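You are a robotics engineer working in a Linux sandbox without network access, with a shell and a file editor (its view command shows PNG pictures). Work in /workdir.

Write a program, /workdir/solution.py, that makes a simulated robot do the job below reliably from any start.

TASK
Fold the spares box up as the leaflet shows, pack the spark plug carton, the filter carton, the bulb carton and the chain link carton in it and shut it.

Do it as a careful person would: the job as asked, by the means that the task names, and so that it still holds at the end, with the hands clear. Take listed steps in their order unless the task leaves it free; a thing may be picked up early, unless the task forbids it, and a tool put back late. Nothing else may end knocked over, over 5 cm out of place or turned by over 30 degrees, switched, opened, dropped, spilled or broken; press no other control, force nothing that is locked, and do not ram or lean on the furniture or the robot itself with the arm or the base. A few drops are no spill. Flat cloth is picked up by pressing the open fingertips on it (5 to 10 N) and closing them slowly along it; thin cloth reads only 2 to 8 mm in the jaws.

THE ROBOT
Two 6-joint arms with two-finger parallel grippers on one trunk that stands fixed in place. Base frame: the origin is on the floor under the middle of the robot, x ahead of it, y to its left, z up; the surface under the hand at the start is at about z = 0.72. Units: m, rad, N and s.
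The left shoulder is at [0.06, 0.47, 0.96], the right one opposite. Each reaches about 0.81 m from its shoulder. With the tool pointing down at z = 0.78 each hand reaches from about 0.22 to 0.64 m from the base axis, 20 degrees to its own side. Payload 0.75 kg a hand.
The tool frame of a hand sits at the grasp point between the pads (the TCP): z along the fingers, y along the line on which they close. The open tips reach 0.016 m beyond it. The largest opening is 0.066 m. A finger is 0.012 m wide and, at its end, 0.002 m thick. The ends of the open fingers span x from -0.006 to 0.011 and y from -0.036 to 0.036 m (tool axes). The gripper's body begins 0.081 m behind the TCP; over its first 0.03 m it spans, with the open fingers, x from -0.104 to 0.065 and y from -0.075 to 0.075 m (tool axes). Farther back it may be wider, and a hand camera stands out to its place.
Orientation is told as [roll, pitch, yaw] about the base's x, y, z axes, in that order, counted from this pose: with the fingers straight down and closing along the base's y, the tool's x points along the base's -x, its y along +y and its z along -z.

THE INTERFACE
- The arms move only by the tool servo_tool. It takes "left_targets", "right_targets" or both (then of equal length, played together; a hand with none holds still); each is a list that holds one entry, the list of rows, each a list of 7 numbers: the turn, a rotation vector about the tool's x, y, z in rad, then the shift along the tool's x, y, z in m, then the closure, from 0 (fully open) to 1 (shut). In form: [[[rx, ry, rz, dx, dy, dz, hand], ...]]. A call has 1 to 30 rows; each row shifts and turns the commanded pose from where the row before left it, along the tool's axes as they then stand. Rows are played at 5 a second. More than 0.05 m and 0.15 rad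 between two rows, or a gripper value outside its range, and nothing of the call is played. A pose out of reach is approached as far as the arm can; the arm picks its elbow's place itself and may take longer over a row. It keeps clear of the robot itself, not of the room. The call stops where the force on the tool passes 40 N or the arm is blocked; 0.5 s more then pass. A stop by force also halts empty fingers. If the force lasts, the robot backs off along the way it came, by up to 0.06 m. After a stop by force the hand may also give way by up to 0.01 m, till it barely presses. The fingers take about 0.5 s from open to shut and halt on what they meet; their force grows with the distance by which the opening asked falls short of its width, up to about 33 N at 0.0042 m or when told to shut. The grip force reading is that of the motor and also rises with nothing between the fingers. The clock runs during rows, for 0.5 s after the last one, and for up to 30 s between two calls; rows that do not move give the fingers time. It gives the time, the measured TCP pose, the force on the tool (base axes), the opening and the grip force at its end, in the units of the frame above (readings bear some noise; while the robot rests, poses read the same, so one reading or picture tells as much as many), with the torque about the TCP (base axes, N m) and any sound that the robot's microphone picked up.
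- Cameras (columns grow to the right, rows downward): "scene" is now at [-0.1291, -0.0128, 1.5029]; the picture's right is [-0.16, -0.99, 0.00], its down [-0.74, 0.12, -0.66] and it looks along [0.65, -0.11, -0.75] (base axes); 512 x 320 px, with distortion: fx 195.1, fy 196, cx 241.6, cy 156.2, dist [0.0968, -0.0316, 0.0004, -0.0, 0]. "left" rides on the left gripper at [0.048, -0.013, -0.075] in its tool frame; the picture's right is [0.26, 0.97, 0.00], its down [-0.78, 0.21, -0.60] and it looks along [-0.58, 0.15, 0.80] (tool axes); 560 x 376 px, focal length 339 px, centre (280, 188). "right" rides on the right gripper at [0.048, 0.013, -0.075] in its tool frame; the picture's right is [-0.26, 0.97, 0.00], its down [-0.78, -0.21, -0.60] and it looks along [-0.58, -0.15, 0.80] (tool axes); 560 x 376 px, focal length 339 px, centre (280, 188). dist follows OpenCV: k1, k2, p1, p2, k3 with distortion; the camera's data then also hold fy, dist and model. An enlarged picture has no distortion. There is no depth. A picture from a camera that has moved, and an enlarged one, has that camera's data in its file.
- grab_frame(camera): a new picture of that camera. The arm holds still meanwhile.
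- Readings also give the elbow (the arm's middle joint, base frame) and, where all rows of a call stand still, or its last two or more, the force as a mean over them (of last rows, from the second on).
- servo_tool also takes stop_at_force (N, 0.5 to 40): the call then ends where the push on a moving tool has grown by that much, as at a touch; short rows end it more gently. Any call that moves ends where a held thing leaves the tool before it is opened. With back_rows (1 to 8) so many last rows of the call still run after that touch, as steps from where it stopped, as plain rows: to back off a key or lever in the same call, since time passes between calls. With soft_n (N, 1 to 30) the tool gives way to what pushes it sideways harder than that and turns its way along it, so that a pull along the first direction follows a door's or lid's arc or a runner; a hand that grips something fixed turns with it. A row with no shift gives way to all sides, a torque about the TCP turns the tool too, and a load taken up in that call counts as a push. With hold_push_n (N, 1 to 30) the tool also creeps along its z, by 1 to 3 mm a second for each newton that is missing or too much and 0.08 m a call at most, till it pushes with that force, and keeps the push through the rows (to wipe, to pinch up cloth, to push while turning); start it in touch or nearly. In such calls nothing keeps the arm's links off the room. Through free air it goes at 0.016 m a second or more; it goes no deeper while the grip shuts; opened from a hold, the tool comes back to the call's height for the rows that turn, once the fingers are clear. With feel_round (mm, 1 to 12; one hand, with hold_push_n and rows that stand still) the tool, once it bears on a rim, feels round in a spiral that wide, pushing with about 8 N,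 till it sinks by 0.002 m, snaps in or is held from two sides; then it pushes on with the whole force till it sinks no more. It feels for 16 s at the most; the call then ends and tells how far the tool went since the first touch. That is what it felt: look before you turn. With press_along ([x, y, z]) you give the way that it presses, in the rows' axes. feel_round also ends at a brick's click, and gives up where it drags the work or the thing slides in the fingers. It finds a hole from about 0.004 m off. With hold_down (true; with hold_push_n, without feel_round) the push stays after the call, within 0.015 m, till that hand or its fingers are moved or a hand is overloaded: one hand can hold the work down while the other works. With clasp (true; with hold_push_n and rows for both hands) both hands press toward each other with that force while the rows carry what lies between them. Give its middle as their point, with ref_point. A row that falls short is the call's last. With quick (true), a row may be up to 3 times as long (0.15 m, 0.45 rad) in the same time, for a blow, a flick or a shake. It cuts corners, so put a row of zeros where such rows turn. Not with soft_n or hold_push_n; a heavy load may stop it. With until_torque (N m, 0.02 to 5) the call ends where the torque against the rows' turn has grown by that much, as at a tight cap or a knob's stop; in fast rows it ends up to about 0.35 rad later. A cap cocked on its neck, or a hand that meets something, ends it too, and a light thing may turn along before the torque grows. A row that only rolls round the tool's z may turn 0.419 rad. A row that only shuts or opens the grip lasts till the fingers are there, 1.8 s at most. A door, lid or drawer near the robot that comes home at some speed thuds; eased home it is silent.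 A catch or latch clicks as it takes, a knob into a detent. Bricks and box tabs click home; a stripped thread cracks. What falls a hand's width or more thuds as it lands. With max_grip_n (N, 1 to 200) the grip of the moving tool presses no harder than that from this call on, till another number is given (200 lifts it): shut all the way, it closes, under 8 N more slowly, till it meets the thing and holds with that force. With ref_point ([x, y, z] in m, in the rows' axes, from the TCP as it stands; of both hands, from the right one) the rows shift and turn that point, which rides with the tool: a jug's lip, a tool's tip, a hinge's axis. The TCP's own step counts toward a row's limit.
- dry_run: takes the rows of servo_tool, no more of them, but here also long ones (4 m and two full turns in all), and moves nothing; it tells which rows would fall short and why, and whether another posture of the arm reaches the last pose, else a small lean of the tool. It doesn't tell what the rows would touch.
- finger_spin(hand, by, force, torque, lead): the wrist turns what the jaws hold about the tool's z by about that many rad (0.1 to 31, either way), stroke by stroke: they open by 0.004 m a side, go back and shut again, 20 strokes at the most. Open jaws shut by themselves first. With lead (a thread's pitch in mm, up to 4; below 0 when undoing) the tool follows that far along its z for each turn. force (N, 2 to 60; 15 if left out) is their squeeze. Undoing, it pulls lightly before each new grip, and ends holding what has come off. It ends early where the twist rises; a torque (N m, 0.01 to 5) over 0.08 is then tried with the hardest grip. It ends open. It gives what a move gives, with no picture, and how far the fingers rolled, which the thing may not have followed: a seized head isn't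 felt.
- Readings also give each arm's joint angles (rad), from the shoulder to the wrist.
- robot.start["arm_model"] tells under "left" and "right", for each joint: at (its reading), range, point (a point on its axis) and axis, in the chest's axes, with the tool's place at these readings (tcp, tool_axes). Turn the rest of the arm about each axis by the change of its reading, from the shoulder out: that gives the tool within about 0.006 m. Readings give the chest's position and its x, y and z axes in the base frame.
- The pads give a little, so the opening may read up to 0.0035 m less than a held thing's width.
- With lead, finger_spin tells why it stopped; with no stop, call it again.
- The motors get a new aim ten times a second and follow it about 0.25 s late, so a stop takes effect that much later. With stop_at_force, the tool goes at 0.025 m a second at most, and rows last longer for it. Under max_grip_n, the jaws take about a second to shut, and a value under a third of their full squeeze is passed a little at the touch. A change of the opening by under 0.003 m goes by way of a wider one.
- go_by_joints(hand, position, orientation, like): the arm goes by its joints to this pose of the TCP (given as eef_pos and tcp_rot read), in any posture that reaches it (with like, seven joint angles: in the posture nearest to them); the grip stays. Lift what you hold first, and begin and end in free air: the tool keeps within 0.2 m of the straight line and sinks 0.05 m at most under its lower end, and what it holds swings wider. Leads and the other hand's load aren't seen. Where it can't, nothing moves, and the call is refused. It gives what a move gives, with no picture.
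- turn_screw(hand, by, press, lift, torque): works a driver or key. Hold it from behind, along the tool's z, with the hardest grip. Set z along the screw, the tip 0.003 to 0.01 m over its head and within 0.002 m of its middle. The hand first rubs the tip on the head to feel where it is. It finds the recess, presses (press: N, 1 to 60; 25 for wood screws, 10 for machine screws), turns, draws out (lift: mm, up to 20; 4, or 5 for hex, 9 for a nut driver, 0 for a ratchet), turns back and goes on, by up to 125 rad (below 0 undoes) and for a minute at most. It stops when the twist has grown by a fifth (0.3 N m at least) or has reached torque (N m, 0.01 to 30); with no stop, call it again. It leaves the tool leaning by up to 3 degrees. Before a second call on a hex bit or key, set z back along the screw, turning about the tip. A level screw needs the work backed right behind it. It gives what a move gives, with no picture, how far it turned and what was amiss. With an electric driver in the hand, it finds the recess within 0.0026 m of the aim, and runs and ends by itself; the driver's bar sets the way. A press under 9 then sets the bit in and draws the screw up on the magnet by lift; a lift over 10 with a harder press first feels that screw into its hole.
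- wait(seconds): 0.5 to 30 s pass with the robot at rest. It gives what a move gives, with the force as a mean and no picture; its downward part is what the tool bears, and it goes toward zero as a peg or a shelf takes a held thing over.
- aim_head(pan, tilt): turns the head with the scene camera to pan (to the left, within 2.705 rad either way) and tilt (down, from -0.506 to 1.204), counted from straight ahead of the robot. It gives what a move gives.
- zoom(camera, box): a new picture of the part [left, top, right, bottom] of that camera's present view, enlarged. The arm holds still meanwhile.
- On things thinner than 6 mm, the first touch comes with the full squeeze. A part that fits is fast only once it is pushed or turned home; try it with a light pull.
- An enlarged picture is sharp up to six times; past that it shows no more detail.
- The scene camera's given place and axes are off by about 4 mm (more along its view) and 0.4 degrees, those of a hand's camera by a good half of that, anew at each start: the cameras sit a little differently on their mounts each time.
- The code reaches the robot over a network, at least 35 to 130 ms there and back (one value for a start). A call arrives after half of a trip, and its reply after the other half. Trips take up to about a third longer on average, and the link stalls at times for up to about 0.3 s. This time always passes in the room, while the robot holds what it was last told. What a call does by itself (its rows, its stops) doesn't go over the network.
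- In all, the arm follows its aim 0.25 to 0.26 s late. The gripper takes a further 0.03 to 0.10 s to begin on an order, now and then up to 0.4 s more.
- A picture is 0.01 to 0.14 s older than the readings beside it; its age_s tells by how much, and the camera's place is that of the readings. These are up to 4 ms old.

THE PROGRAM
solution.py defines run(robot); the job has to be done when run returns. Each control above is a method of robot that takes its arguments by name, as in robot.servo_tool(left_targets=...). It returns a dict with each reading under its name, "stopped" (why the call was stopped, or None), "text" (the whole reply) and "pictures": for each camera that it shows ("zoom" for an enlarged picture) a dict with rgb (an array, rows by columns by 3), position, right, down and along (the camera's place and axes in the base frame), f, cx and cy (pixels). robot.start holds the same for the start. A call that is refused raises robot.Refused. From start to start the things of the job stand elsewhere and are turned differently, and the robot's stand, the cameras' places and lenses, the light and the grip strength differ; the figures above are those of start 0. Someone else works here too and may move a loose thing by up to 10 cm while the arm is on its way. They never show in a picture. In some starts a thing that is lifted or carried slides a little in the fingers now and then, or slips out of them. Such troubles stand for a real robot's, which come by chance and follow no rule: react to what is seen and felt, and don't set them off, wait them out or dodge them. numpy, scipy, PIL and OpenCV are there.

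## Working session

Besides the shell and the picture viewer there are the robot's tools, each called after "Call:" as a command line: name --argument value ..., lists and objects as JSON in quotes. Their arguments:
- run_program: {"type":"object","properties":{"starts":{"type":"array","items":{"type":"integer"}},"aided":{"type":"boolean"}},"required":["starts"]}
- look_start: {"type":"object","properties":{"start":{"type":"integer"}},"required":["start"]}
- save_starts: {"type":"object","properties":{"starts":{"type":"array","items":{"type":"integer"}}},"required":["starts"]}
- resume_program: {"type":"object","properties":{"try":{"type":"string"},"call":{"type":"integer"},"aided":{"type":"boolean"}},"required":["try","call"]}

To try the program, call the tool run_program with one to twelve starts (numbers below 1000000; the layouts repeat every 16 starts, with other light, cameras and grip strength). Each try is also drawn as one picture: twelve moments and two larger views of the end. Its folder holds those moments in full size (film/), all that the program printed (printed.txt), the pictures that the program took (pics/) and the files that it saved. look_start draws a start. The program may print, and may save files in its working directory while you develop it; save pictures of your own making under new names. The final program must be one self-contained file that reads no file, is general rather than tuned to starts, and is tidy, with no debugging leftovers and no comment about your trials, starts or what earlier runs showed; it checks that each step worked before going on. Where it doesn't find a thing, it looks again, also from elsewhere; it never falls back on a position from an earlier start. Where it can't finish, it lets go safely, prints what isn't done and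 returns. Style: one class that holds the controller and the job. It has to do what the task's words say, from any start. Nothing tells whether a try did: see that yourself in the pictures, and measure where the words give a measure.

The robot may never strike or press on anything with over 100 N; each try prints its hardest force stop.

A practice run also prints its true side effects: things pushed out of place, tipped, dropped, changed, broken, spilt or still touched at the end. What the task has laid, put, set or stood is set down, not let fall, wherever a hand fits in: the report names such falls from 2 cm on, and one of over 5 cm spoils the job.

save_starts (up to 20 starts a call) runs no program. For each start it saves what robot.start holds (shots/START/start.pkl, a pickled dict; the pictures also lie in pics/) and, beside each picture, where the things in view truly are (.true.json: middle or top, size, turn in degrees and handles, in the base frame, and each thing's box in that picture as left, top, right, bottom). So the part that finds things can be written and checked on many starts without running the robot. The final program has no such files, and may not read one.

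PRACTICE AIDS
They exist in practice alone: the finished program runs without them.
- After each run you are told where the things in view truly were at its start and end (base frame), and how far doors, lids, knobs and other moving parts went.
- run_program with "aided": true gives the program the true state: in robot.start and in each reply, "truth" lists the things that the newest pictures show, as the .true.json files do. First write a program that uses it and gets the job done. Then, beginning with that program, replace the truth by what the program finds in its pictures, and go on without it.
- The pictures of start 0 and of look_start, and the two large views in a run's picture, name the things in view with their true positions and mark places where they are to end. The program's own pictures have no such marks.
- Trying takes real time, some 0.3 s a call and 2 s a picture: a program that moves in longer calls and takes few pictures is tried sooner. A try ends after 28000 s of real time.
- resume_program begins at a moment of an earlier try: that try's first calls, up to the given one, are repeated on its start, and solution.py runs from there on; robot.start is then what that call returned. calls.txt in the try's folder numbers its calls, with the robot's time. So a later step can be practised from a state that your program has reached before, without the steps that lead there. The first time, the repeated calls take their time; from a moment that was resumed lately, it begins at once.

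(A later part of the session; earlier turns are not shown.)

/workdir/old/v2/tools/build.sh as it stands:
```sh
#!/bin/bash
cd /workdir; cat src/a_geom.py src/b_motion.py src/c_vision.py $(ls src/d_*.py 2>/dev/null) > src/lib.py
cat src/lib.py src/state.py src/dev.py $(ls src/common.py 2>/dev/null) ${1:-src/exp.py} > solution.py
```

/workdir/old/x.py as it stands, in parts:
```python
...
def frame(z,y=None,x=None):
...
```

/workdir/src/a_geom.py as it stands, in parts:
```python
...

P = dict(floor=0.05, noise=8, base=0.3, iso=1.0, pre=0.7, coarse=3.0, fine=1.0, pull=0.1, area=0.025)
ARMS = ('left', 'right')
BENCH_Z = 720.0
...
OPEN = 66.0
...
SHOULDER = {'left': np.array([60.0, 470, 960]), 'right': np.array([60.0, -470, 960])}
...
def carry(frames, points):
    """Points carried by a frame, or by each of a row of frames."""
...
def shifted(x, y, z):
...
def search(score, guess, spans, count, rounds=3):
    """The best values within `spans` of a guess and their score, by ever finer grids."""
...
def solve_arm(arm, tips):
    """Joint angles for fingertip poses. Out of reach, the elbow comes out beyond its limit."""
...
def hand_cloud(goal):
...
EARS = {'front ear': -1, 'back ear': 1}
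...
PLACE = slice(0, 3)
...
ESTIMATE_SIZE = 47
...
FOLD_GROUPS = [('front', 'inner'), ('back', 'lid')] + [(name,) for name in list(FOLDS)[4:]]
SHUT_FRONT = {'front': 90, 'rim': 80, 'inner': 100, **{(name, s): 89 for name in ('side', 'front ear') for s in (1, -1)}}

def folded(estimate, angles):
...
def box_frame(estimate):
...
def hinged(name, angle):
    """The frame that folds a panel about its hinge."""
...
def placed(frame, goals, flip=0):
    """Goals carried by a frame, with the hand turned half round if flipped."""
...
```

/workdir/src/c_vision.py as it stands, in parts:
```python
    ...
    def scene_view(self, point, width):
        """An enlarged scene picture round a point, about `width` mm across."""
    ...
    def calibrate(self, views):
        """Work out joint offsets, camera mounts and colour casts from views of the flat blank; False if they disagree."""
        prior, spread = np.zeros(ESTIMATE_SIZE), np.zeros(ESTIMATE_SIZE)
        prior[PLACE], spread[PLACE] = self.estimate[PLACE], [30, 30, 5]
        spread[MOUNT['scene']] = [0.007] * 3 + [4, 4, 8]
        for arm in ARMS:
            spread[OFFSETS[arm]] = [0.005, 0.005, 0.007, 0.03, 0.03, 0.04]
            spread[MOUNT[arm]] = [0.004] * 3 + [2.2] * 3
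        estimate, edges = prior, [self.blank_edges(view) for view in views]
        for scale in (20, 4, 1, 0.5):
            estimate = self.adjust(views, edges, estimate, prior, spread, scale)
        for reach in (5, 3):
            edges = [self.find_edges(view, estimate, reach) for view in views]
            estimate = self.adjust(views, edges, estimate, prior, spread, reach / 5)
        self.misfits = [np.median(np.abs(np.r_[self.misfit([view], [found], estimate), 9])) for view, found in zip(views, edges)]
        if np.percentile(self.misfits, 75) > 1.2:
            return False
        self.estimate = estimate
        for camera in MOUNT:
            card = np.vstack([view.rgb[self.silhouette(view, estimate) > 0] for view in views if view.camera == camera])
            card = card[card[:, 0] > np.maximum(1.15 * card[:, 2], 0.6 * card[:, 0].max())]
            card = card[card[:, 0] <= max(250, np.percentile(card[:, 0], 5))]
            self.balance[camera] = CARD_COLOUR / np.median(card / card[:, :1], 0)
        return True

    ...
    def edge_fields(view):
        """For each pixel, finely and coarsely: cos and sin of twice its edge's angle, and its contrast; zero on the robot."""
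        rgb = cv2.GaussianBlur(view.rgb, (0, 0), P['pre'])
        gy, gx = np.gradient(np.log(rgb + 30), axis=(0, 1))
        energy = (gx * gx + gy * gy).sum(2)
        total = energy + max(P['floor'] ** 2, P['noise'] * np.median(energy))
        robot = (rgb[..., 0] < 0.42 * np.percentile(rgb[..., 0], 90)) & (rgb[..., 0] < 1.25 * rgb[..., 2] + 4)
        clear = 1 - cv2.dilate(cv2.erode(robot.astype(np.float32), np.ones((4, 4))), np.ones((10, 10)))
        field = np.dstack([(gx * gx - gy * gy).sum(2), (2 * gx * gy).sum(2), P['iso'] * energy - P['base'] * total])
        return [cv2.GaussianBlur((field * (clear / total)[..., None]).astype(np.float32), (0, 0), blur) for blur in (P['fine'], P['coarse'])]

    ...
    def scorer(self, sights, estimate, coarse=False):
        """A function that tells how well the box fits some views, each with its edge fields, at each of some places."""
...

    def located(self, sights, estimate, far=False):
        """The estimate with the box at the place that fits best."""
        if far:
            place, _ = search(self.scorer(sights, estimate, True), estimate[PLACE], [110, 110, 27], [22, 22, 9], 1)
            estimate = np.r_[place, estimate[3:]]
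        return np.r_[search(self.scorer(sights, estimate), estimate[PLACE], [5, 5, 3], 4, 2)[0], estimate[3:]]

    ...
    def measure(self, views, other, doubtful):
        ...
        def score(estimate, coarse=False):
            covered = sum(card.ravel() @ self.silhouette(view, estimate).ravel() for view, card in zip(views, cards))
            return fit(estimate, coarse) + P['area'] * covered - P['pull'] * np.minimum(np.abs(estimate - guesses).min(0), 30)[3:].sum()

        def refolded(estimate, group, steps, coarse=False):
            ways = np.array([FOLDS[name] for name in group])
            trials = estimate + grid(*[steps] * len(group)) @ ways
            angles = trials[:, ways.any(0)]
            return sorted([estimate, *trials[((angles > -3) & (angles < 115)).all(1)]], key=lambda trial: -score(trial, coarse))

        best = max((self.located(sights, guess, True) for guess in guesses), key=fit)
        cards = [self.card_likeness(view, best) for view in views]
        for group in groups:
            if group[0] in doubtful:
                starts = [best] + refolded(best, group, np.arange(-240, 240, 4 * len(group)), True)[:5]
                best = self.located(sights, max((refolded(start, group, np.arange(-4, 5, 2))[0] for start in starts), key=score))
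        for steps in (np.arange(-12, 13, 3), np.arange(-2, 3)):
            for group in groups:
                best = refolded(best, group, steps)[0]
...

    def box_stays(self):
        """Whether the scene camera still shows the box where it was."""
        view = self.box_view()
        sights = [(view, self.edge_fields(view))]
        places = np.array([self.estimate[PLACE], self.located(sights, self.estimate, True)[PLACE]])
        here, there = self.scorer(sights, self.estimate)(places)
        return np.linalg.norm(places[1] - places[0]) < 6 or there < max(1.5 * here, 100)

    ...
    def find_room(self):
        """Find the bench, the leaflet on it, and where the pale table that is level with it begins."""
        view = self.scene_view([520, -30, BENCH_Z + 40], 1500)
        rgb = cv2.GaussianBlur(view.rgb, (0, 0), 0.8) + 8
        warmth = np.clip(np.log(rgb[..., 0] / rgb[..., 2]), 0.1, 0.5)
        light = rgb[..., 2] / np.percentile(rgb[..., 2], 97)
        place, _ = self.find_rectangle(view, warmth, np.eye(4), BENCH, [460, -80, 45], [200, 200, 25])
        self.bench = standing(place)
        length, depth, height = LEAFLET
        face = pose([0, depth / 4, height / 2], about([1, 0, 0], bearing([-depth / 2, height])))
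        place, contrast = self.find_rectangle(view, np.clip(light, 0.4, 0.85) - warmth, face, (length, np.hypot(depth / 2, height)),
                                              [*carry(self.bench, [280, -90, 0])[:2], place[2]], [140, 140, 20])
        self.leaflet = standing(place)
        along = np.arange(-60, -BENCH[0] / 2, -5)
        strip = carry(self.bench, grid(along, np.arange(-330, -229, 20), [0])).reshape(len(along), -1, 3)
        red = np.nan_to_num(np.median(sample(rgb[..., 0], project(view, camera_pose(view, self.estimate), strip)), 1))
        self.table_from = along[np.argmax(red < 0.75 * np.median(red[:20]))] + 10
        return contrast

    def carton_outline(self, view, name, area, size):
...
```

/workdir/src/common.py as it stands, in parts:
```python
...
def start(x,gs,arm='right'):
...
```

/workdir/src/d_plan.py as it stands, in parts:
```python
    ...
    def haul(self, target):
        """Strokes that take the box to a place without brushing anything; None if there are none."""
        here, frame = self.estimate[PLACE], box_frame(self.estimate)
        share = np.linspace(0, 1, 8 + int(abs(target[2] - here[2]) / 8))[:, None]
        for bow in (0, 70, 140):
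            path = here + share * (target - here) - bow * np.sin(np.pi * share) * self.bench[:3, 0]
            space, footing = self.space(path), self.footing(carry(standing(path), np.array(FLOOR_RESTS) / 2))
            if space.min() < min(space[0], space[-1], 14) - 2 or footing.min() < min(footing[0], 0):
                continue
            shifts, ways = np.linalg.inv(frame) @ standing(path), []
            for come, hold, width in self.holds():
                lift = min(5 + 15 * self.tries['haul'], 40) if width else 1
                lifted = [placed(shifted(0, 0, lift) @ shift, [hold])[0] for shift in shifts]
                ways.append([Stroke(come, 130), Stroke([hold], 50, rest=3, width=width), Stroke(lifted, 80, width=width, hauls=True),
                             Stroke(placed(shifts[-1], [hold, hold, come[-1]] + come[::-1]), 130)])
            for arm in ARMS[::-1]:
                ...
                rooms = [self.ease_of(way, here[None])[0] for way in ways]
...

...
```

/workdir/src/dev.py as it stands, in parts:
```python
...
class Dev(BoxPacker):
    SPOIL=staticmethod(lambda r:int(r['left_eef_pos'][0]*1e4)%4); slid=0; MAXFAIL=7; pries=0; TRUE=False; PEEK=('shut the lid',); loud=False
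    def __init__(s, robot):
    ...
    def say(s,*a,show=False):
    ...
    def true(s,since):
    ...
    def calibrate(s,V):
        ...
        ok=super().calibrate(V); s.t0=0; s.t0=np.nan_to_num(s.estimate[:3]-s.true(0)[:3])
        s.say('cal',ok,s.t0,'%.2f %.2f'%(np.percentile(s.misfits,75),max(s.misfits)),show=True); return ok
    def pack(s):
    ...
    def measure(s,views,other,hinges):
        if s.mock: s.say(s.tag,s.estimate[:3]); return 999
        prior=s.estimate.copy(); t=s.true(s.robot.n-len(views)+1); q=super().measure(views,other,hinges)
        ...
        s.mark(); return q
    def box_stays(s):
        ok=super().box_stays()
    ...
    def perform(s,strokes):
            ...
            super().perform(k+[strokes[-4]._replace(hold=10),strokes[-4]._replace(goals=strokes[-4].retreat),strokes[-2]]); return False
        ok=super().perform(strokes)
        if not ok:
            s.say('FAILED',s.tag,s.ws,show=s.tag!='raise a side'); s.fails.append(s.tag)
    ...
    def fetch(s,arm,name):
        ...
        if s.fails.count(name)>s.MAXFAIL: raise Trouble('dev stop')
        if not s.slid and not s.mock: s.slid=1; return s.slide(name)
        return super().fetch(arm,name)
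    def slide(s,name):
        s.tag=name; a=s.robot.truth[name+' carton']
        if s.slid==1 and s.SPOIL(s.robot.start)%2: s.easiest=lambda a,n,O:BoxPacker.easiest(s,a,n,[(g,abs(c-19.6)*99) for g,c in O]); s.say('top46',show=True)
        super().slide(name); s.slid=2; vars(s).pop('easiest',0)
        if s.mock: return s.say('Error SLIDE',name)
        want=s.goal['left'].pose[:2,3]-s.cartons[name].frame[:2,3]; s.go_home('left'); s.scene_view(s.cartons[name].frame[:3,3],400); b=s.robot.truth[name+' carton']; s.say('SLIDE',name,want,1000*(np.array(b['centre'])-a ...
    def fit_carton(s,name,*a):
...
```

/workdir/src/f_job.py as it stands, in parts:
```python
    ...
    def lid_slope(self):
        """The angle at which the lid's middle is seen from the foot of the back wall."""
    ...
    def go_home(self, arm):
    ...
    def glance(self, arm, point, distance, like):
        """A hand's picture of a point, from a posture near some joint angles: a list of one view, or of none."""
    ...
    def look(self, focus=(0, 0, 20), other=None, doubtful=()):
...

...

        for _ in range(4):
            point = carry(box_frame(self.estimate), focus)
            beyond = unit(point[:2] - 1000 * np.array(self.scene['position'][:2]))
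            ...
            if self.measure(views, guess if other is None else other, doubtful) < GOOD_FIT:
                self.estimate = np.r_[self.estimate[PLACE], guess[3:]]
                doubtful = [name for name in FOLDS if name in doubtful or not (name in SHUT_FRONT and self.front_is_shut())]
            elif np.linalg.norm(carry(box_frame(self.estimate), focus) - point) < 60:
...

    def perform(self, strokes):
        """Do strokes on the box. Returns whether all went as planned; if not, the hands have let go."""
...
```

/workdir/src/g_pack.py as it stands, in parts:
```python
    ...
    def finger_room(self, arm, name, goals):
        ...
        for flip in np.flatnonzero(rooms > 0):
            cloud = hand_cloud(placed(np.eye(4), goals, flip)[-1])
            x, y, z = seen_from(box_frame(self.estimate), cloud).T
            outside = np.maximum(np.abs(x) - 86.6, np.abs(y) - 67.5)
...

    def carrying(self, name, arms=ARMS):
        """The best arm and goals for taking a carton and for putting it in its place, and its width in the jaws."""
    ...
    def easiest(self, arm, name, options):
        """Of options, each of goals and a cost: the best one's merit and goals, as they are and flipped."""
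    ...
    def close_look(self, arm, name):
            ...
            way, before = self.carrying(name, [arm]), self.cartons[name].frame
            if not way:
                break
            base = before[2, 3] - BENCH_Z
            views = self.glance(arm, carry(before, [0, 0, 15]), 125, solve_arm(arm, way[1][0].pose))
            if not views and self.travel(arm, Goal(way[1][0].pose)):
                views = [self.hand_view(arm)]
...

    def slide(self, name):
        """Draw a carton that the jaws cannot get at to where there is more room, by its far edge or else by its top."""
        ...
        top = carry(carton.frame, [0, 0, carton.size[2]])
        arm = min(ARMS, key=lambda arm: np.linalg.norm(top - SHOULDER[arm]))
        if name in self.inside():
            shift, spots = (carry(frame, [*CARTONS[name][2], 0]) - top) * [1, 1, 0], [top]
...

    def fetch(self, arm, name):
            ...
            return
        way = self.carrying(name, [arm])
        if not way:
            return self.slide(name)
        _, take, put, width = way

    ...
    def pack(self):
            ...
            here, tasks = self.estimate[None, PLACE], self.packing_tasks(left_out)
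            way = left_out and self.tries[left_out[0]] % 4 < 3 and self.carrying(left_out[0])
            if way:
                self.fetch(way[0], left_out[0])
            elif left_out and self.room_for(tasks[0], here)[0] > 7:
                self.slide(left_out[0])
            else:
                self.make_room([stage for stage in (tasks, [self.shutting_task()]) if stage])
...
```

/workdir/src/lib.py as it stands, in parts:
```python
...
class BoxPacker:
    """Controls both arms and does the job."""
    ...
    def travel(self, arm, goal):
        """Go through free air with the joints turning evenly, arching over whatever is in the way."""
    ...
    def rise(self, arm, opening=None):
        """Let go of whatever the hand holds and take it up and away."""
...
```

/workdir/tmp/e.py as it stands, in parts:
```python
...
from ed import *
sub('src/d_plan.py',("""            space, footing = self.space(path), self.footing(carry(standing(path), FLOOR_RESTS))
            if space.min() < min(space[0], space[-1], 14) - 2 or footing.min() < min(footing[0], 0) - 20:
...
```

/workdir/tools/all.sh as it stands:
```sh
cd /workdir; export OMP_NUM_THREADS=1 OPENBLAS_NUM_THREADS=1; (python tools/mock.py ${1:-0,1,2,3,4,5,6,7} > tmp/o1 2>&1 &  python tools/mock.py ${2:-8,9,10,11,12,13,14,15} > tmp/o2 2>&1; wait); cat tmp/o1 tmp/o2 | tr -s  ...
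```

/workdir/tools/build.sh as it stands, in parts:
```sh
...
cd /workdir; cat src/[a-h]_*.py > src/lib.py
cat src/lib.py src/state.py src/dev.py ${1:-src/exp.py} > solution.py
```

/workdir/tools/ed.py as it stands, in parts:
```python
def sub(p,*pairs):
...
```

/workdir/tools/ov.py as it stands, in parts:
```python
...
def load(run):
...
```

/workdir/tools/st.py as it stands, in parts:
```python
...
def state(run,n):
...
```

```bash
cd /workdir; cat > tmp/e1.py <<'E'
import sys; sys.path.insert(0,'tools')
from ed import *
sub('src/d_plan.py',('''                lift = min(5 + 15 * self.tries['haul'], 40) if width else 1
                lifted = [placed(shifted(0, 0, lift) @ shift, [hold])[0] for shift in shifts]
''','''                lift = shifted(0, 0, min(5 + 10 * self.tries['haul'], 25) if width else 1)
                if width and self.lid_slope() < 5:  # a flat lid droops, and would catch on the bench's edge
                    lift = lift @ hinged('front', -6)
                lifted = [placed(shift @ lift, [hold])[0] for shift in shifts]
'''))
sub('src/a_geom.py',("for name in ('side', 'front ear') for s","for name in ('side', *EARS) for s"),
 ("P = dict(floor=0.05, noise=8, base=0.3, iso=1.0, pre=0.7, coarse=3.0, fine=1.0, pull=0.1, area=0.025)\n",""))
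sub('src/c_vision.py',("P['pre']","0.7"),("P['floor'] ** 2, P['noise']","0.0025, 8"),("P['iso'] * energy - P['base']","energy - 0.3"),("(P['fine'], P['coarse'])","(1, 3)"),("P['area']","0.025"),("P['pull']","0.1"),
 ("self.misfits = ","misfits = "),("np.percentile(self.misfits","np.percentile(misfits"),("        return contrast\n",""),("place, contrast = self.find_rectangle","place, _ = self.find_rectangle"),
 ('''    def located(self, sights, estimate, far=False):
        """The estimate with the box at the place that fits best."""
        if far:
            place, _ = search(self.scorer(sights, estimate, True), estimate[PLACE], [110, 110, 27], [22, 22, 9], 1)
''','''    def located(self, sights, estimate, reach=0):
        """The estimate with the box at the place, near by or within some reach, that fits best."""
        if reach:
            spans = np.array([reach, reach, 27])
            place, _ = search(self.scorer(sights, estimate, True), estimate[PLACE], spans, spans // [5, 5, 3], 1)
'''),("self.located(sights, guess, True)","self.located(sights, guess, 110)"),("self.located(sights, self.estimate, True)","self.located(sights, self.estimate, 110)"),
 ('''            angles = trials[:, ways.any(0)]
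            return sorted([estimate, *trials[((angles > -3) & (angles < 115)).all(1)]], key=lambda trial: -score(trial, coarse))
''','''            angles, (front, rim, inner) = trials[:, ways.any(0)], trials[:, 3:6].T
            possible = ((angles > -3) & (angles < 115)).all(1) & ((front > 80) | (rim + inner < 115))
            return sorted([estimate, *trials[possible]], key=lambda trial: -score(trial, coarse))
'''),
 ('''    def box_stays(self):''','''    def seek_box(self):
        """Search a wide scene picture for the box, turned any way."""
        view = self.scene_view(carry(box_frame(self.estimate), [0, 40, 0]), 950)
        sights = [(view, self.edge_fields(view))]
        guesses = [self.located(sights, self.estimate + yaw * np.eye(ESTIMATE_SIZE)[2], 200) for yaw in range(-180, 180, 45)]
        self.estimate = max(guesses, key=lambda guess: self.scorer(sights, guess)(guess[None, PLACE])[0])

    def box_stays(self):'''))
sub('src/f_job.py',('''                self.estimate = np.r_[self.estimate[PLACE], guess[3:]]
''','''                self.estimate = guess
                self.seek_box()
'''),("        for _ in range(4):\n            point = carry(box_frame","        for _ in range(5):\n            point = carry(box_frame"))
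sub('src/g_pack.py',('''            cloud = hand_cloud(placed(np.eye(4), goals, flip)[-1])
''','''            cloud = np.vstack([hand_cloud(goal) for goal in placed(np.eye(4), goals, flip)[:0:-1]])
'''),
('''            if not way:
                break
            base = before[2, 3] - BENCH_Z
            views = self.glance(arm, carry(before, [0, 0, 15]), 125, solve_arm(arm, way[1][0].pose))
            if not views and self.travel(''','''            base, posture = before[2, 3] - BENCH_Z, solve_arm(arm, way[1][0].pose) if way else self.aim[arm]
            views = self.glance(arm, carry(before, [0, 0, 15]), 125, posture)
            if not (views or way):
                break
            if not views and self.travel('''),
("def slide(self, name):","def slide(self, arm, name):"),
("        arm = min(ARMS, key=lambda arm: np.linalg.norm(top - SHOULDER[arm]))\n",""),
('''        way = self.carrying(name, [arm])
        if not way:
            return self.slide(name)''','''        way = self.tries[name] % 4 < 3 and self.carrying(name, [arm])
        if not way:
            return self.slide(arm, name)'''),
('''            way = left_out and self.tries[left_out[0]] % 4 < 3 and self.carrying(left_out[0])
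''','''            way = left_out and self.carrying(left_out[0])
'''),
("                self.slide(left_out[0])\n","                self.fetch('left' if self.cartons[left_out[0]].frame[1, 3] > 0 else 'right', left_out[0])\n"))
sub('src/dev.py',(",'%.2f %.2f'%(np.percentile(s.misfits,75),max(s.misfits))",""),
("        if not s.slid and not s.mock: s.slid=1; return s.slide(name)","        if not s.slid and not s.mock and s.SPOIL(s.robot.start)%2: s.slid=1; return s.slide(arm,name)"),
("    def slide(s,name):","    def slide(s,arm,name):"),
("        if s.slid==1 and s.SPOIL(s.robot.start)%2: s.easiest=lambda a,n,O:BoxPacker.easiest(s,a,n,[(g,abs(c-19.6)*99) for g,c in O]); s.say('top46',show=True)\n",""),
("super().slide(name); s.slid=2; vars(s).pop('easiest',0)","super().slide(arm,name)"),("want=s.goal['left']","want=s.goal[arm]"),("s.go_home('left'); s.scene_view","s.go_home(arm); s.scene_view"),
("        ok=super().perform(strokes)\n","""        if s.tag=='fold the inner wall over' and s.ROLL and s.tries[s.tag]==1:
            k=(4,6)[int(s.robot.start['left_eef_pos'][1]*1e4)%2]; s.say('TEST SPOILED ROLL',k,show=True); super().perform(strokes[:k]); s.rise('right',OPEN)
            if s.mock: s.force=folded(s.estimate,dict(front=52,rim=40,inner=40))
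            return False
        ok=super().perform(strokes)
"""),("        if s.mock: s.say(s.tag,s.estimate[:3]); return 999","        if s.mock: s.estimate=vars(s).pop('force',s.estimate); s.say(s.tag,s.estimate[:3]); return 999"),
("slid=0;","slid=0; ROLL=True;"),("PEEK=('shut the lid',)","PEEK=('shut the lid','push the inner wall over')"),
("    def box_stays(s):","    def seek_box(s):\n        super().seek_box(); s.say('SEEK',(s.estimate-np.r_[s.true(s.robot.n),s.estimate[17:]])[:3],show=True)\n    def box_stays(s):"))
E
python3 tmp/e1.py; sh tools/build.sh; cat tools/ov.py | head -30
cat > tmp/t2.py <<'E'
import sys; sys.path.insert(0,'tools')
from st import *
rng=np.random.default_rng(0)
for run in ['063_start%d'%k for k in range(64,76)]:
    L=load(run); V=[e for e in L['views'] if e['view'].camera=='scene' and e['n']>40 and 'spares box' in e['truth']]
    W=[e for e in V if e['view'].f<600][:2]+[V[k] for k in rng.choice(len(V)//2,3)]
    o=[]
    for e in W:
        x,tr=state(run,e['n']+3); t=e['truth']['spares box']; x.scene_view=lambda *a:e['view']; x.estimate=x.estimate.copy(); x.estimate[:3]+=rng.uniform(-1,1,3)*[150,150,180]; t0=time.time(); x.seek_box()
        d=x.estimate[:3]-np.r_[1000*np.array(t['centre'][:2]),t['yaw']]; d[2]=(d[2]+180)%360-180; o.append('f%.0f %s'%(e['view'].f,d.round().astype(int)))
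    print(run,*o,'%.1fs'%(time.time()-t0))
E
python3 tmp/t2.py
```

```text
import sys,pickle,glob; sys.path.insert(0,'src'); sys.path.insert(0,'tools')
from mock import *
from PIL import Image
np.set_printoptions(precision=1, suppress=True, linewidth=200)
def load(run):
    L=pickle.load(open(sorted(glob.glob('runs/'+run+'*'))[0]+'/log.pkl','rb'))
    for e in L['views']: v=View(*e['view']); e['view']=v._replace(rgb=v.rgb.astype('f'))
    return L
def draw(v,est,sc=2,w=None):
    im=cv2.resize(v.rgb.astype('uint8'),None,fx=sc,fy=sc,interpolation=cv2.INTER_CUBIC); C=camera_pose(v,est)
    px=lambda P:np.clip((project(v,C,P)+.5)*sc*16-8,-1e6,1e6).astype(np.int32)
    for F,p in zip(panel_frames(est),PANELS.values()):
        for a,b in zip(p.outline,np.roll(p.outline,1,0)):
            P=carry(F,np.linspace(a,b,12)+[0,0,1.4]); P=P[(P-C[:3,3])@C[:3,2]>10]
            if len(P)>1: cv2.polylines(im,[px(P)],False,(0,80,255),1,cv2.LINE_AA,4)
    for a in (w or {}):
        T=tip_pose(a,v.joints[a]+est[OFFSETS[a]])
        for s in (1,-1): cv2.polylines(im,[px(carry(T,[[-5,s*w[a]/2,0],[5,s*w[a]/2,0],[5,s*(w[a]/2+2),0],[-5,s*(w[a]/2+2),0]]))],True,(0,255,0),1,cv2.LINE_AA,4)
    return im
063_start64 f599 [ 4  1 -1] f599 [ 4  1 -1] f951 [2 1 0] f944 [4 2 0] f942 [3 2 1] 10.9s
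063_start65 f575 [7 2 1] f575 [7 3 1] f914 [9 3 1] f936 [8 3 1] f907 [8 2 1] 13.8s
063_start66 f571 [-6  0  0] f571 [-7 -1  0] f892 [-2  2 -4] f895 [-8 -1  0] f847 [-7  0  0] 22.4s
063_start67 f558 [-1  3  0] f558 [-1  3  0] f958 [0 6 1] f969 [1 3 1] f847 [-1  3  0] 22.9sTraceback (most recent call last):
  File "/workdir/tmp/t2.py", line 9, in <module>
    x,tr=state(run,e['n']+3); t=e['truth']['spares box']; x.scene_view=lambda *a:e['view']; x.estimate=x.estimate.copy(); x.estimate[:3]+=rng.uniform(-1,1,3)*[150,150,180]; t0=time.time(); x.seek_box()
         ~~~~~^^^^^^^^^^^^^^
  File "/workdir/tools/st.py", line 4, in state
    L=pickle.load(open(sorted(glob.glob('runs/'+run+'*'))[0]+'/log.pkl','rb')); k=max(k for k in L['marks'] if k<=n)
                                                                                  ~~~^^^^^^^^^^^^^^^^^^^^^^^^^^^^^^^
ValueError: max() iterable argument is empty
```

```bash
cd /workdir; nproc; sh tools/all.sh 0,1,3,6 4,7,10,12
```

```text
2
(344 -266 158) (434 -230 131) (380 -338 -31) (362 -302 -4) (542 -176 122) (344 -86 176)	layout 0 t 1051 cpu 106
(398 -302 108) (434 -284 225) (362 -266 45) (542 -284 108) (380 -212 189) (362 -68 180)	layout 1 t 970 cpu 106
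(362 -230 115) (398 -266 106) (416 -248 223) (380 -302 376) (524 -284 466) (308 -86 547)	layout 3 t 1023 cpu 96
(542 -302 127) (416 -302 127) (452 -320 226) (362 -212 46) (506 -248 100) (326 -104 217) (308 -104 181)	layout 6 t 1031 cpu 79
(434 -194 132) (380 -338 -30) (380 -284 6) (542 -194 114) (362 -50 186)	layout 4 t 975 cpu 100
(344 -284 166) (416 -302 112) (416 -248 22) (542 -302 112) (344 -68 184)	layout 7 t 996 cpu 95
(362 -194 153) (416 -230 117) (344 -266 -9) (524 -230 108) (344 -68 180)	layout 10 t 1014 cpu 91
(362 -302 122) (398 -356 104) (398 -320 23) (560 -356 104) (344 -122 185)	layout 12 t 950 cpu 82
```

```bash
cd /workdir; mkdir -p old/r064; cp src/*.py old/r064/
```

```text
(no output)
```

Call:
run_program --starts '[76,77,78,79,80,81,86,83]' --aided true

```text
start 76: the program ran to its end; ended at 1445 s after 487 calls; force stops 1, the hardest at 40 N; side effects: none; picture: runs/064_start76/film.png
truly, at the start (base frame, m): spares box middle [0.289, -0.202, 0.721], turned 122.0 degrees; spark plug carton middle [0.615, 0.136, 0.731], turned 79.0 degrees; spares box inside top [0.287, -0.203, 0.723], turned 122.0 degrees; filter carton middle [0.384, 0.013, 0.731], turned -62.0 degrees; bulb carton middle [0.453, 0.095, 0.73], turned 11.0 degrees; chain link carton middle [0.545, 0.085, 0.729], turned 80.0 degrees; spares box front wall middle [0.37, -0.151, 0.721], turned to -0.0 degrees (shut 90.0, open 0.0); spares box wall top middle [0.393, -0.137, 0.721], turned to -0.0 degrees (shut 90.0, open 0.0); spares box right front ear middle [0.313, -0.057, 0.721], turned to -0.0 degrees (shut 90.0, open 0.0); spares box inner wall middle [0.416, -0.123, 0.721], turned to -0.0 degrees (shut 90.0, open 0.0); spares box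 right side middle [0.23, -0.108, 0.721], turned to 0.0 degrees (shut 90.0, open 0.0); spares box left front ear middle [0.43, -0.244, 0.721], turned to -0.0 degrees (shut 90.0, open 0.0); spares box left side middle [0.348, -0.296, 0.721], turned to 0.0 degrees (shut 90.0, open 0.0); spares box back wall middle [0.208, -0.253, 0.721], turned to -0.0 degrees (shut 90.0, open 0.0); spares box left back ear middle [0.267, -0.346, 0.721], turned to 0.0 degrees (shut 90.0, open 0.0); box leaflet middle [0.676, -0.018, 0.853], turned -135.0 degrees
truly, at the end (base frame, m): spares box middle [0.345, -0.035, 0.721], turned -175.0 degrees; spark plug carton middle [0.292, -0.048, 0.734], turned 94.0 degrees; spares box wall top middle [0.34, 0.033, 0.77], turned to 77.9 degrees (shut 90.0, open 0.0)
truly, parts that move: spares box front wall turns from 90 (shut) to 0 (open) degrees: -0 at the start, -0.1 to 93.5 on the way, 89.5 at the end; spares box wall top turns from 90 (shut) to 0 (open) degrees: -0 at the start, -0 to 98.4 on the way, 77.9 at the end; spares box right front ear turns from 90 (shut) to 0 (open) degrees: -0 at the start, -1.6 to 143 on the way, 89.6 at the end; spares box inner wall turns from 90 (shut) to 0 (open) degrees: -0 at the start, -0 to 109.7 on the way, 101.1 at the end; spares box right side turns from 90 (shut) to 0 (open) degrees: 0 at the start, 0 to 137.2 on the way, 89.5 at the end; spares box left front ear turns from 90 (shut) to 0 (open) degrees: -0 at the start, -1.3 to 146 on the way, 89.6 at the end; spares box left side turns from 90 (shut) to 0 (open) degrees: 0 at the start, 0 to 136.7 on the way, 89.5 at the end; spares box back wall turns from 90 (shut) to 0 (open) degrees: -0 at the start, -1.3 to 90.5 on the way, 87.5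 at the end
37 t81 cal True [-1.3 -6.4 -0.8]
46 t101 FAILED move [65.5]
165 t467 TEST SPOILED ROLL 4
176 t501 fold the inner wall over [1.9] [ 458. -397.  228.] moved [ 28. -19.   1.] fro52 rim41 | q542 [-1. -2. -0.] fro-7 inn33 fe+-8
186 t551 move [1.9] [ 367. -303.   48.] moved [ 5. -1.  0.]  | q746 [-1.  1. -0.] fro-10 inn31
296 t946 folded, clicks 2
308 t992 SLIDE filter [ 4.1 -6.9] [ 20. -36.   0.] 4.0
421 t1267 TEST SPOILED SHUT
The box is folded, packed and shut.

start 77: the program ran to its end; ended at 1348 s after 436 calls; force stops 0; side effects: none; picture: runs/064_start77/film.png
truly, at the start (base frame, m): spares box middle [0.377, -0.202, 0.721], turned 115.0 degrees; spark plug carton middle [0.456, 0.07, 0.731], turned -25.0 degrees; spares box inside top [0.376, -0.203, 0.723], turned 115.0 degrees; filter carton middle [0.499, 0.175, 0.731], turned 35.0 degrees; bulb carton middle [0.337, 0.035, 0.73], turned -119.0 degrees; chain link carton middle [0.592, 0.186, 0.729], turned 144.0 degrees; spares box right front ear middle [0.419, -0.061, 0.721], turned to -0.0 degrees (shut 90.0, open 0.0); spares box right side middle [0.33, -0.102, 0.721], turned to 0.0 degrees (shut 90.0, open 0.0); spares box right back ear middle [0.244, -0.143, 0.721], turned to 0.0 degrees (shut 90.0, open 0.0); spares box back wall middle [0.291, -0.243, 0.721], turned to -0.0 degrees (shut 90.0, open 0.0); spares box front wall middle [0.464, -0.162, 0.721], turned to -0.0 degrees (shut 90.0, open 0.0); spares box wall top middle [0.489, -0.15, 0.721], turned to -0.0 degrees (shut 90.0, open 0.0); spares box lid middle [0.209, -0.281, 0.721], turned to -0.0 degrees (shut 90.0, open 0.0); spares box left side middle [0.424, -0.303, 0.721], turned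 to 0.0 degrees (shut 90.0, open 0.0); spares box inner wall middle [0.513, -0.139, 0.721], turned to -0.0 degrees (shut 90.0, open 0.0); spares box left back ear middle [0.338, -0.343, 0.721], turned to 0.0 degrees (shut 90.0, open 0.0)
truly, at the end (base frame, m): spares box middle [0.333, -0.081, 0.721], turned -175.0 degrees; chain link carton middle [0.328, -0.065, 0.732], turned 95.0 degrees
truly, parts that move: spares box right front ear turns from 90 (shut) to 0 (open) degrees: -0 at the start, -1.7 to 143 on the way, 89.6 at the end; spares box right side turns from 90 (shut) to 0 (open) degrees: 0 at the start, 0 to 137.3 on the way, 89.5 at the end; spares box right back ear turns from 90 (shut) to 0 (open) degrees: 0 at the start, -4 to 138.2 on the way, 89.4 at the end; spares box back wall turns from 90 (shut) to 0 (open) degrees: -0 at the start, -1.3 to 90.5 on the way, 87.5 at the end; spares box front wall turns from 90 (shut) to 0 (open) degrees: -0 at the start, -0 to 90.6 on the way, 89.5 at the end; spares box wall top turns from 90 (shut) to 0 (open) degrees: -0 at the start, -0 to 97.9 on the way, 79.2 at the end; spares box lid turns from 90 (shut) to 0 (open) degrees: -0 at the start, -1.4 to 93.9 on the way, 93.9 at the end; spares box left side turns from 90 (shut) to 0 (open) degrees: 0 at the start, 0 to 136.6 on the way, 89.5 at the end
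35 t77 cal True [-4.4  0.7 -0.1]
145 t439 TEST SPOILED ROLL 4
157 t479 fold the inner wall over [2.0] [ 353. -278.  -23.] moved [16. 30. -2.] fro49 rim46 s-82 | q791 [ 1.  1. -0.] fro-10 inn26
166 t517 move [2.0] [ 341. -282.   40.] moved [-3.  2.  0.]  | q817 [ 1.  2. -0.] inn27
276 t917 folded, clicks 2
287 t960 SLIDE bulb [ 21.2 -11.2] [ 40. -23.   0.] 7.0
373 t1183 TEST SPOILED SHUT
The box is folded, packed and shut.

start 78: the program ran to its end; ended at 1450 s after 489 calls; force stops 0; side effects: none; picture: runs/064_start78/film.png
truly, at the start (base frame, m): spares box middle [0.36, -0.146, 0.721], turned 157.0 degrees; spark plug carton middle [0.498, 0.108, 0.731], turned 107.0 degrees; spares box inside top [0.359, -0.148, 0.723], turned 157.0 degrees; filter carton middle [0.635, 0.28, 0.731], turned -87.0 degrees; bulb carton middle [0.584, 0.138, 0.73], turned 163.0 degrees; chain link carton middle [0.641, 0.173, 0.729], turned 169.0 degrees; spares box left side middle [0.462, -0.189, 0.721], turned to 0.0 degrees (shut 90.0, open 0.0); spares box front wall middle [0.397, -0.058, 0.721], turned to -0.0 degrees (shut 90.0, open 0.0); spares box back wall middle [0.323, -0.234, 0.721], turned to -0.0 degrees (shut 90.0, open 0.0); spares box wall top middle [0.407, -0.032, 0.721], turned to -0.0 degrees (shut 90.0, open 0.0); spares box left front ear middle [0.499, -0.099, 0.721], turned to -0.0 degrees (shut 90.0, open 0.0); spares box left back ear middle [0.425, -0.276, 0.721], turned to 0.0 degrees (shut 90.0, open 0.0); spares box right side middle [0.258, -0.103, 0.721], turned to 0.0 degrees (shut 90.0, open 0.0); spares box inner wall middle [0.418, -0.007, 0.721], turned to 0.0 degrees (shut 90.0, open 0.0); spares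 box right front ear middle [0.296, -0.013, 0.721], turned to -0.0 degrees (shut 90.0, open 0.0); spares box right back ear middle [0.221, -0.191, 0.721], turned to 0.0 degrees (shut 90.0, open 0.0)
truly, at the end (base frame, m): spares box middle [0.339, -0.05, 0.721], turned -178.0 degrees; filter carton middle [0.382, -0.047, 0.734], turned -90.0 degrees
truly, parts that move: spares box left side turns from 90 (shut) to 0 (open) degrees: 0 at the start, 0 to 137.3 on the way, 89.2 at the end; spares box front wall turns from 90 (shut) to 0 (open) degrees: -0 at the start, -0.1 to 95.7 on the way, 89.5 at the end; spares box back wall turns from 90 (shut) to 0 (open) degrees: -0 at the start, -1.5 to 90.5 on the way, 87.2 at the end; spares box wall top turns from 90 (shut) to 0 (open) degrees: -0 at the start, -0 to 96.9 on the way, 80.6 at the end; spares box left front ear turns from 90 (shut) to 0 (open) degrees: -0 at the start, -1.7 to 140 on the way, 89.6 at the end; spares box left back ear turns from 90 (shut) to 0 (open) degrees: 0 at the start, -3.7 to 144.8 on the way, 89.4 at the end; spares box right side turns from 90 (shut) to 0 (open) degrees: 0 at the start, -0.2 to 136.6 on the way, 89.2 at the end; spares box inner wall turns from 90 (shut) to 0 (open) degrees: 0 at the start, -0.2 to 100.4 on the way, 98.4 at the end
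38 t92 cal True [ 7.7 -2.4  0.3]
212 t593 TEST SPOILED ROLL 6
347 t1102 folded, clicks 2
The box is folded, packed and shut.

start 79: the program ran to its end; ended at 1334 s after 427 calls; force stops 1, the hardest at 40 N; side effects: none; picture: runs/064_start79/film.png
truly, at the start (base frame, m): spares box middle [0.487, -0.185, 0.721], turned 144.0 degrees; spark plug carton middle [0.494, 0.062, 0.731], turned -153.0 degrees; spares box inside top [0.486, -0.187, 0.723], turned 144.0 degrees; filter carton middle [0.562, 0.143, 0.731], turned 45.0 degrees; bulb carton middle [0.716, 0.28, 0.73], turned 124.0 degrees; chain link carton middle [0.64, 0.278, 0.729], turned 122.0 degrees; spares box right back ear middle [0.342, -0.197, 0.721], turned to 0.0 degrees (shut 90.0, open 0.0); spares box right side middle [0.398, -0.12, 0.721], turned to 0.0 degrees (shut 90.0, open 0.0); spares box right lid wing middle [0.294, -0.278, 0.721], turned to 0.0 degrees (shut 90.0, open 0.0); spares box back wall middle [0.43, -0.262, 0.721], turned to -0.0 degrees (shut 90.0, open 0.0); spares box right front ear middle [0.456, -0.041, 0.721], turned to -0.0 degrees (shut 90.0, open 0.0); spares box lid middle [0.377, -0.335, 0.721], turned to -0.0 degrees (shut 90.0, open 0.0); spares box front wall middle [0.544, -0.108, 0.721], turned to -0.0 degrees (shut 90.0, open 0.0); spares box wall top middle [0.56, -0.086, 0.721], turned to -0.0 degrees (shut 90.0, open 0.0); spares box lid flap middle [0.326, -0.405, 0.721], turned to 0.0 degrees (shut 90.0, open 0.0); spares box inner wall middle [0.576, -0.064, 0.721], turned to -0.0 degrees (shut 90.0, open 0.0)
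truly, at the end (base frame, m): spares box middle [0.372, -0.057, 0.721], turned -173.0 degrees; bulb carton middle [0.371, -0.089, 0.733], turned 97.0 degrees
truly, parts that move: spares box right back ear turns from 90 (shut) to 0 (open) degrees: 0 at the start, -3.9 to 138.8 on the way, 89.6 at the end; spares box right side turns from 90 (shut) to 0 (open) degrees: 0 at the start, 0 to 136.7 on the way, 89.3 at the end; spares box right lid wing turns from 90 (shut) to 0 (open) degrees: 0 at the start, 0 to 164.3 on the way, 95.1 at the end; spares box back wall turns from 90 (shut) to 0 (open) degrees: -0 at the start, -1.6 to 90.5 on the way, 89.8 at the end; spares box right front ear turns from 90 (shut) to 0 (open) degrees: -0 at the start, -1.4 to 146.8 on the way, 89.6 at the end; spares box lid turns from 90 (shut) to 0 (open) degrees: -0 at the start, -0.9 to 91.2 on the way, 91.2 at the end; spares box front wall turns from 90 (shut) to 0 (open) degrees: -0 at the start, -0 to 93.2 on the way, 89.4 at the end; spares box wall top turns from 90 (shut) to 0 (open) degrees: -0 at the start, -0 to 89.8 on the way, 84.2 at the end
34 t75 cal True [-0.4  1.3 -0.7]
153 t468 TEST SPOILED ROLL 6
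242 t764 FAILED fold in a wing []
308 t1018 folded, clicks 2
The box is folded, packed and shut.

start 80: the program ran to its end; ended at 1487 s after 487 calls; force stops 0; side effects: none; picture: runs/064_start80/film.png
truly, at the start (base frame, m): spares box middle [0.462, -0.184, 0.721], turned 158.0 degrees; spark plug carton middle [0.457, 0.035, 0.731], turned -154.0 degrees; spares box inside top [0.461, -0.186, 0.723], turned 158.0 degrees; filter carton middle [0.521, 0.143, 0.731], turned 33.0 degrees; bulb carton middle [0.68, 0.291, 0.73], turned -55.0 degrees; chain link carton middle [0.606, 0.201, 0.729], turned 35.0 degrees; spares box right side middle [0.359, -0.143, 0.721], turned to 0.0 degrees (shut 90.0, open 0.0); spares box right front ear middle [0.396, -0.053, 0.721], turned to -0.0 degrees (shut 90.0, open 0.0); spares box right back ear middle [0.324, -0.232, 0.721], turned to 0.0 degrees (shut 90.0, open 0.0); spares box front wall middle [0.498, -0.096, 0.721], turned to -0.0 degrees (shut 90.0, open 0.0); spares box wall top middle [0.508, -0.07, 0.721], turned to -0.0 degrees (shut 90.0, open 0.0); spares box back wall middle [0.426, -0.273, 0.721], turned to -0.0 degrees (shut 90.0, open 0.0); spares box inner wall middle [0.518, -0.045, 0.721], turned to -0.0 degrees (shut 90.0, open 0.0); spares box right lid wing middle [0.299, -0.323, 0.721], turned to 0.0 degrees (shut 90.0, open 0.0); spares box lid middle [0.393, -0.357, 0.721], turned to -0.0 degrees (shut 90.0, open 0.0); spares box left side middle [0.565, -0.226, 0.721], turned to 0.0 degrees (shut 90.0, open 0.0)
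truly, at the end (base frame, m): spares box middle [0.325, -0.067, 0.721], turned -180.0 degrees; bulb carton middle [0.32, -0.102, 0.733], turned -89.0 degrees
truly, parts that move: spares box right side turns from 90 (shut) to 0 (open) degrees: 0 at the start, 0 to 136.4 on the way, 89.3 at the end; spares box right front ear turns from 90 (shut) to 0 (open) degrees: -0 at the start, -1.2 to 148 on the way, 89.6 at the end; spares box right back ear turns from 90 (shut) to 0 (open) degrees: 0 at the start, -4 to 139.5 on the way, 89.4 at the end; spares box front wall turns from 90 (shut) to 0 (open) degrees: -0 at the start, -0 to 94.3 on the way, 89.4 at the end; spares box wall top turns from 90 (shut) to 0 (open) degrees: -0 at the start, -0 to 98 on the way, 86.9 at the end; spares box back wall turns from 90 (shut) to 0 (open) degrees: -0 at the start, -1.5 to 90.5 on the way, 87.4 at the end; spares box inner wall turns from 90 (shut) to 0 (open) degrees: -0 at the start, -0 to 109.9 on the way, 92.2 at the end; spares box right lid wing turns from 90 (shut) to 0 (open) degrees: 0 at the start, 0 to 168.1 on the way, 94.7 at the end
36 t78 cal True [ 2.  -1.6  0.1]
165 t505 TEST SPOILED ROLL 4
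306 t1021 folded, clicks 2
424 t1325 TEST SPOILED SHUT
The box is folded, packed and shut.

start 81: the program ran to its end; ended at 1568 s after 535 calls; force stops 2, the hardest at 43 N; side effects: none; picture: runs/064_start81/film.png
truly, at the start (base frame, m): spares box middle [0.324, -0.259, 0.721], turned 108.0 degrees; spark plug carton middle [0.342, -0.025, 0.731], turned 132.0 degrees; spares box inside top [0.323, -0.259, 0.723], turned 108.0 degrees; filter carton middle [0.444, 0.064, 0.731], turned 170.0 degrees; bulb carton middle [0.539, 0.119, 0.73], turned -125.0 degrees; chain link carton middle [0.615, 0.247, 0.729], turned -96.0 degrees; spares box front wall middle [0.416, -0.23, 0.721], turned to -0.0 degrees (shut 90.0, open 0.0); spares box wall top middle [0.442, -0.221, 0.721], turned to -0.0 degrees (shut 90.0, open 0.0); spares box inner wall middle [0.467, -0.213, 0.721], turned to 0.0 degrees (shut 90.0, open 0.0); spares box left front ear middle [0.45, -0.335, 0.721], turned to -0.0 degrees (shut 90.0, open 0.0); spares box left side middle [0.358, -0.364, 0.721], turned to 0.0 degrees (shut 90.0, open 0.0); spares box right front ear middle [0.384, -0.124, 0.721], turned to -0.0 degrees (shut 90.0, open 0.0); spares box right side middle [0.291, -0.153, 0.721], turned to 0.0 degrees (shut 90.0, open 0.0); spares box back wall middle [0.233, -0.287, 0.721], turned to -0.0 degrees (shut 90.0, open 0.0); spares box left back ear middle [0.267, -0.393, 0.721], turned to 0.0 degrees (shut 90.0, open 0.0); box leaflet middle [0.695, 0.03, 0.853], turned -131.0 degrees
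truly, at the end (base frame, m): spares box middle [0.356, -0.053, 0.721], turned -176.0 degrees; bulb carton middle [0.351, -0.09, 0.733], turned -178.0 degrees
truly, parts that move: spares box front wall turns from 90 (shut) to 0 (open) degrees: -0 at the start, -0.1 to 91.4 on the way, 89.5 at the end; spares box wall top turns from 90 (shut) to 0 (open) degrees: -0 at the start, -0 to 97.3 on the way, 79.7 at the end; spares box inner wall turns from 90 (shut) to 0 (open) degrees: 0 at the start, 0 to 110.2 on the way, 99.3 at the end; spares box left front ear turns from 90 (shut) to 0 (open) degrees: -0 at the start, -1.7 to 143.7 on the way, 89.6 at the end; spares box left side turns from 90 (shut) to 0 (open) degrees: 0 at the start, 0 to 137.4 on the way, 89.4 at the end; spares box right front ear turns from 90 (shut) to 0 (open) degrees: -0 at the start, -2 to 147.4 on the way, 89.6 at the end; spares box right side turns from 90 (shut) to 0 (open) degrees: 0 at the start, 0 to 137.6 on the way, 89.1 at the end; spares box back wall turns from 90 (shut) to 0 (open) degrees: -0 at the start, -1.4 to 90.5 on the way, 87.1 at the end
37 t80 cal True [6.1 1.4 0.2]
96 t248 FAILED fold in an ear []
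158 t449 TEST SPOILED ROLL 6
238 t720 FAILED fold in a wing []
303 t961 folded, clicks 2
313 t1000 SLIDE spark plug [-3.   3.4] [ 31. -35.   0.] 1.0
445 t1335 TEST SPOILED SHUT
The box is folded, packed and shut.

start 86: the program ran to its end; ended at 1530 s after 498 calls; force stops 0; side effects: none; picture: runs/064_start86/film.png
truly, at the start (base frame, m): spares box middle [0.265, -0.197, 0.721], turned 127.0 degrees; spark plug carton middle [0.312, 0.063, 0.731], turned -61.0 degrees; spares box inside top [0.264, -0.198, 0.723], turned 127.0 degrees; filter carton middle [0.419, 0.124, 0.731], turned 42.0 degrees; bulb carton middle [0.505, 0.262, 0.73], turned -142.0 degrees; chain link carton middle [0.425, 0.223, 0.729], turned -63.0 degrees; spares box front wall middle [0.342, -0.14, 0.721], turned to -0.0 degrees (shut 90.0, open 0.0); box leaflet middle [0.613, 0.09, 0.853], turned -138.0 degrees; spares box wall top middle [0.364, -0.124, 0.721], turned to -0.0 degrees (shut 90.0, open 0.0); spares box left front ear middle [0.41, -0.228, 0.721], turned to -0.0 degrees (shut 90.0, open 0.0); spares box inner wall middle [0.386, -0.108, 0.721], turned to 0.0 degrees (shut 90.0, open 0.0); spares box left side middle [0.332, -0.286, 0.721], turned to 0.0 degrees (shut 90.0, open 0.0); spares box right front ear middle [0.278, -0.051, 0.721], turned to -0.0 degrees (shut 90.0, open 0.0); spares box right side middle [0.199, -0.109, 0.721], turned to 0.0 degrees (shut 90.0, open 0.0); spares box back wall middle [0.189, -0.255, 0.721], turned to -0.0 degrees (shut 90.0, open 0.0); spares box left back ear middle [0.255, -0.343, 0.721], turned to 0.0 degrees (shut 90.0, open 0.0)
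truly, at the end (base frame, m): spares box middle [0.311, -0.097, 0.721], turned -178.0 degrees; chain link carton middle [0.306, -0.083, 0.732], turned 91.0 degrees
truly, parts that move: spares box front wall turns from 90 (shut) to 0 (open) degrees: -0 at the start, -0 to 92.4 on the way, 89.5 at the end; spares box wall top turns from 90 (shut) to 0 (open) degrees: -0 at the start, -0 to 94.5 on the way, 77.6 at the end; spares box left front ear turns from 90 (shut) to 0 (open) degrees: -0 at the start, -1.4 to 140.9 on the way, 89.6 at the end; spares box inner wall turns from 90 (shut) to 0 (open) degrees: 0 at the start, 0 to 110 on the way, 101.3 at the end; spares box left side turns from 90 (shut) to 0 (open) degrees: 0 at the start, 0 to 137 on the way, 89.1 at the end; spares box right front ear turns from 90 (shut) to 0 (open) degrees: -0 at the start, -1.3 to 148.5 on the way, 89.6 at the end; spares box right side turns from 90 (shut) to 0 (open) degrees: 0 at the start, 0 to 136.8 on the way, 89.1 at the end; spares box back wall turns from 90 (shut) to 0 (open) degrees: -0 at the start, -1.3 to 90.5 on the way, 87.3 at the end
37 t84 cal True [-2.4 -0.9 -0.1]
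173 t528 TEST SPOILED ROLL 4
306 t1003 folded, clicks 2
318 t1051 SLIDE spark plug [-39.2 -22.1] [-34. -29.   0.] 0.0
435 t1366 TEST SPOILED SHUT
The box is folded, packed and shut.

start 83: the program ran to its end; ended at 1411 s after 469 calls; force stops 0; side effects: none; picture: runs/064_start83/film.png
truly, at the start (base frame, m): spares box middle [0.29, -0.215, 0.721], turned 115.0 degrees; spark plug carton middle [0.428, 0.02, 0.731], turned 77.0 degrees; spares box inside top [0.288, -0.215, 0.723], turned 115.0 degrees; filter carton middle [0.569, 0.17, 0.731], turned 24.0 degrees; bulb carton middle [0.472, 0.201, 0.73], turned -152.0 degrees; chain link carton middle [0.348, 0.043, 0.729], turned -70.0 degrees; spares box front wall middle [0.376, -0.174, 0.721], turned to -0.0 degrees (shut 90.0, open 0.0); spares box wall top middle [0.401, -0.162, 0.721], turned to -0.0 degrees (shut 90.0, open 0.0); spares box inner wall middle [0.426, -0.151, 0.721], turned to 0.0 degrees (shut 90.0, open 0.0); spares box right front ear middle [0.331, -0.073, 0.721], turned to -0.0 degrees (shut 90.0, open 0.0); spares box left front ear middle [0.425, -0.273, 0.721], turned to -0.0 degrees (shut 90.0, open 0.0); spares box right side middle [0.243, -0.114, 0.721], turned to 0.0 degrees (shut 90.0, open 0.0); spares box left side middle [0.337, -0.315, 0.721], turned to 0.0 degrees (shut 90.0, open 0.0); spares box back wall middle [0.203, -0.255, 0.721], turned to -0.0 degrees (shut 90.0, open 0.0); spares box left back ear middle [0.251, -0.355, 0.721], turned to 0.0 degrees (shut 90.0, open 0.0); box leaflet middle [0.676, 0.053, 0.853], turned -135.0 degrees
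truly, at the end (base frame, m): spares box middle [0.334, -0.089, 0.721], turned 175.0 degrees; filter carton middle [0.38, -0.09, 0.734], turned -94.0 degrees
truly, parts that move: spares box front wall turns from 90 (shut) to 0 (open) degrees: -0 at the start, -0.1 to 91.7 on the way, 89.5 at the end; spares box wall top turns from 90 (shut) to 0 (open) degrees: -0 at the start, -0 to 98 on the way, 80.1 at the end; spares box inner wall turns from 90 (shut) to 0 (open) degrees: 0 at the start, 0 to 110.5 on the way, 99 at the end; spares box right front ear turns from 90 (shut) to 0 (open) degrees: -0 at the start, -1.4 to 145.5 on the way, 89.6 at the end; spares box left front ear turns from 90 (shut) to 0 (open) degrees: -0 at the start, -0.4 to 147.2 on the way, 89.6 at the end; spares box right side turns from 90 (shut) to 0 (open) degrees: 0 at the start, 0 to 136.8 on the way, 89.2 at the end; spares box left side turns from 90 (shut) to 0 (open) degrees: 0 at the start, 0 to 131.1 on the way, 89.2 at the end; spares box back wall turns from 90 (shut) to 0 (open) degrees: -0 at the start, -1.4 to 90.5 on the way, 87.9 at the end
36 t78 cal True [-2.1  1.7  1. ]
162 t477 TEST SPOILED ROLL 4
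294 t968 folded, clicks 2
305 t1008 SLIDE chain link [-21.6  -7.8] [-43. -12.   0.] -2.0
406 t1251 TEST SPOILED SHUT
The box is folded, packed and shut.
```

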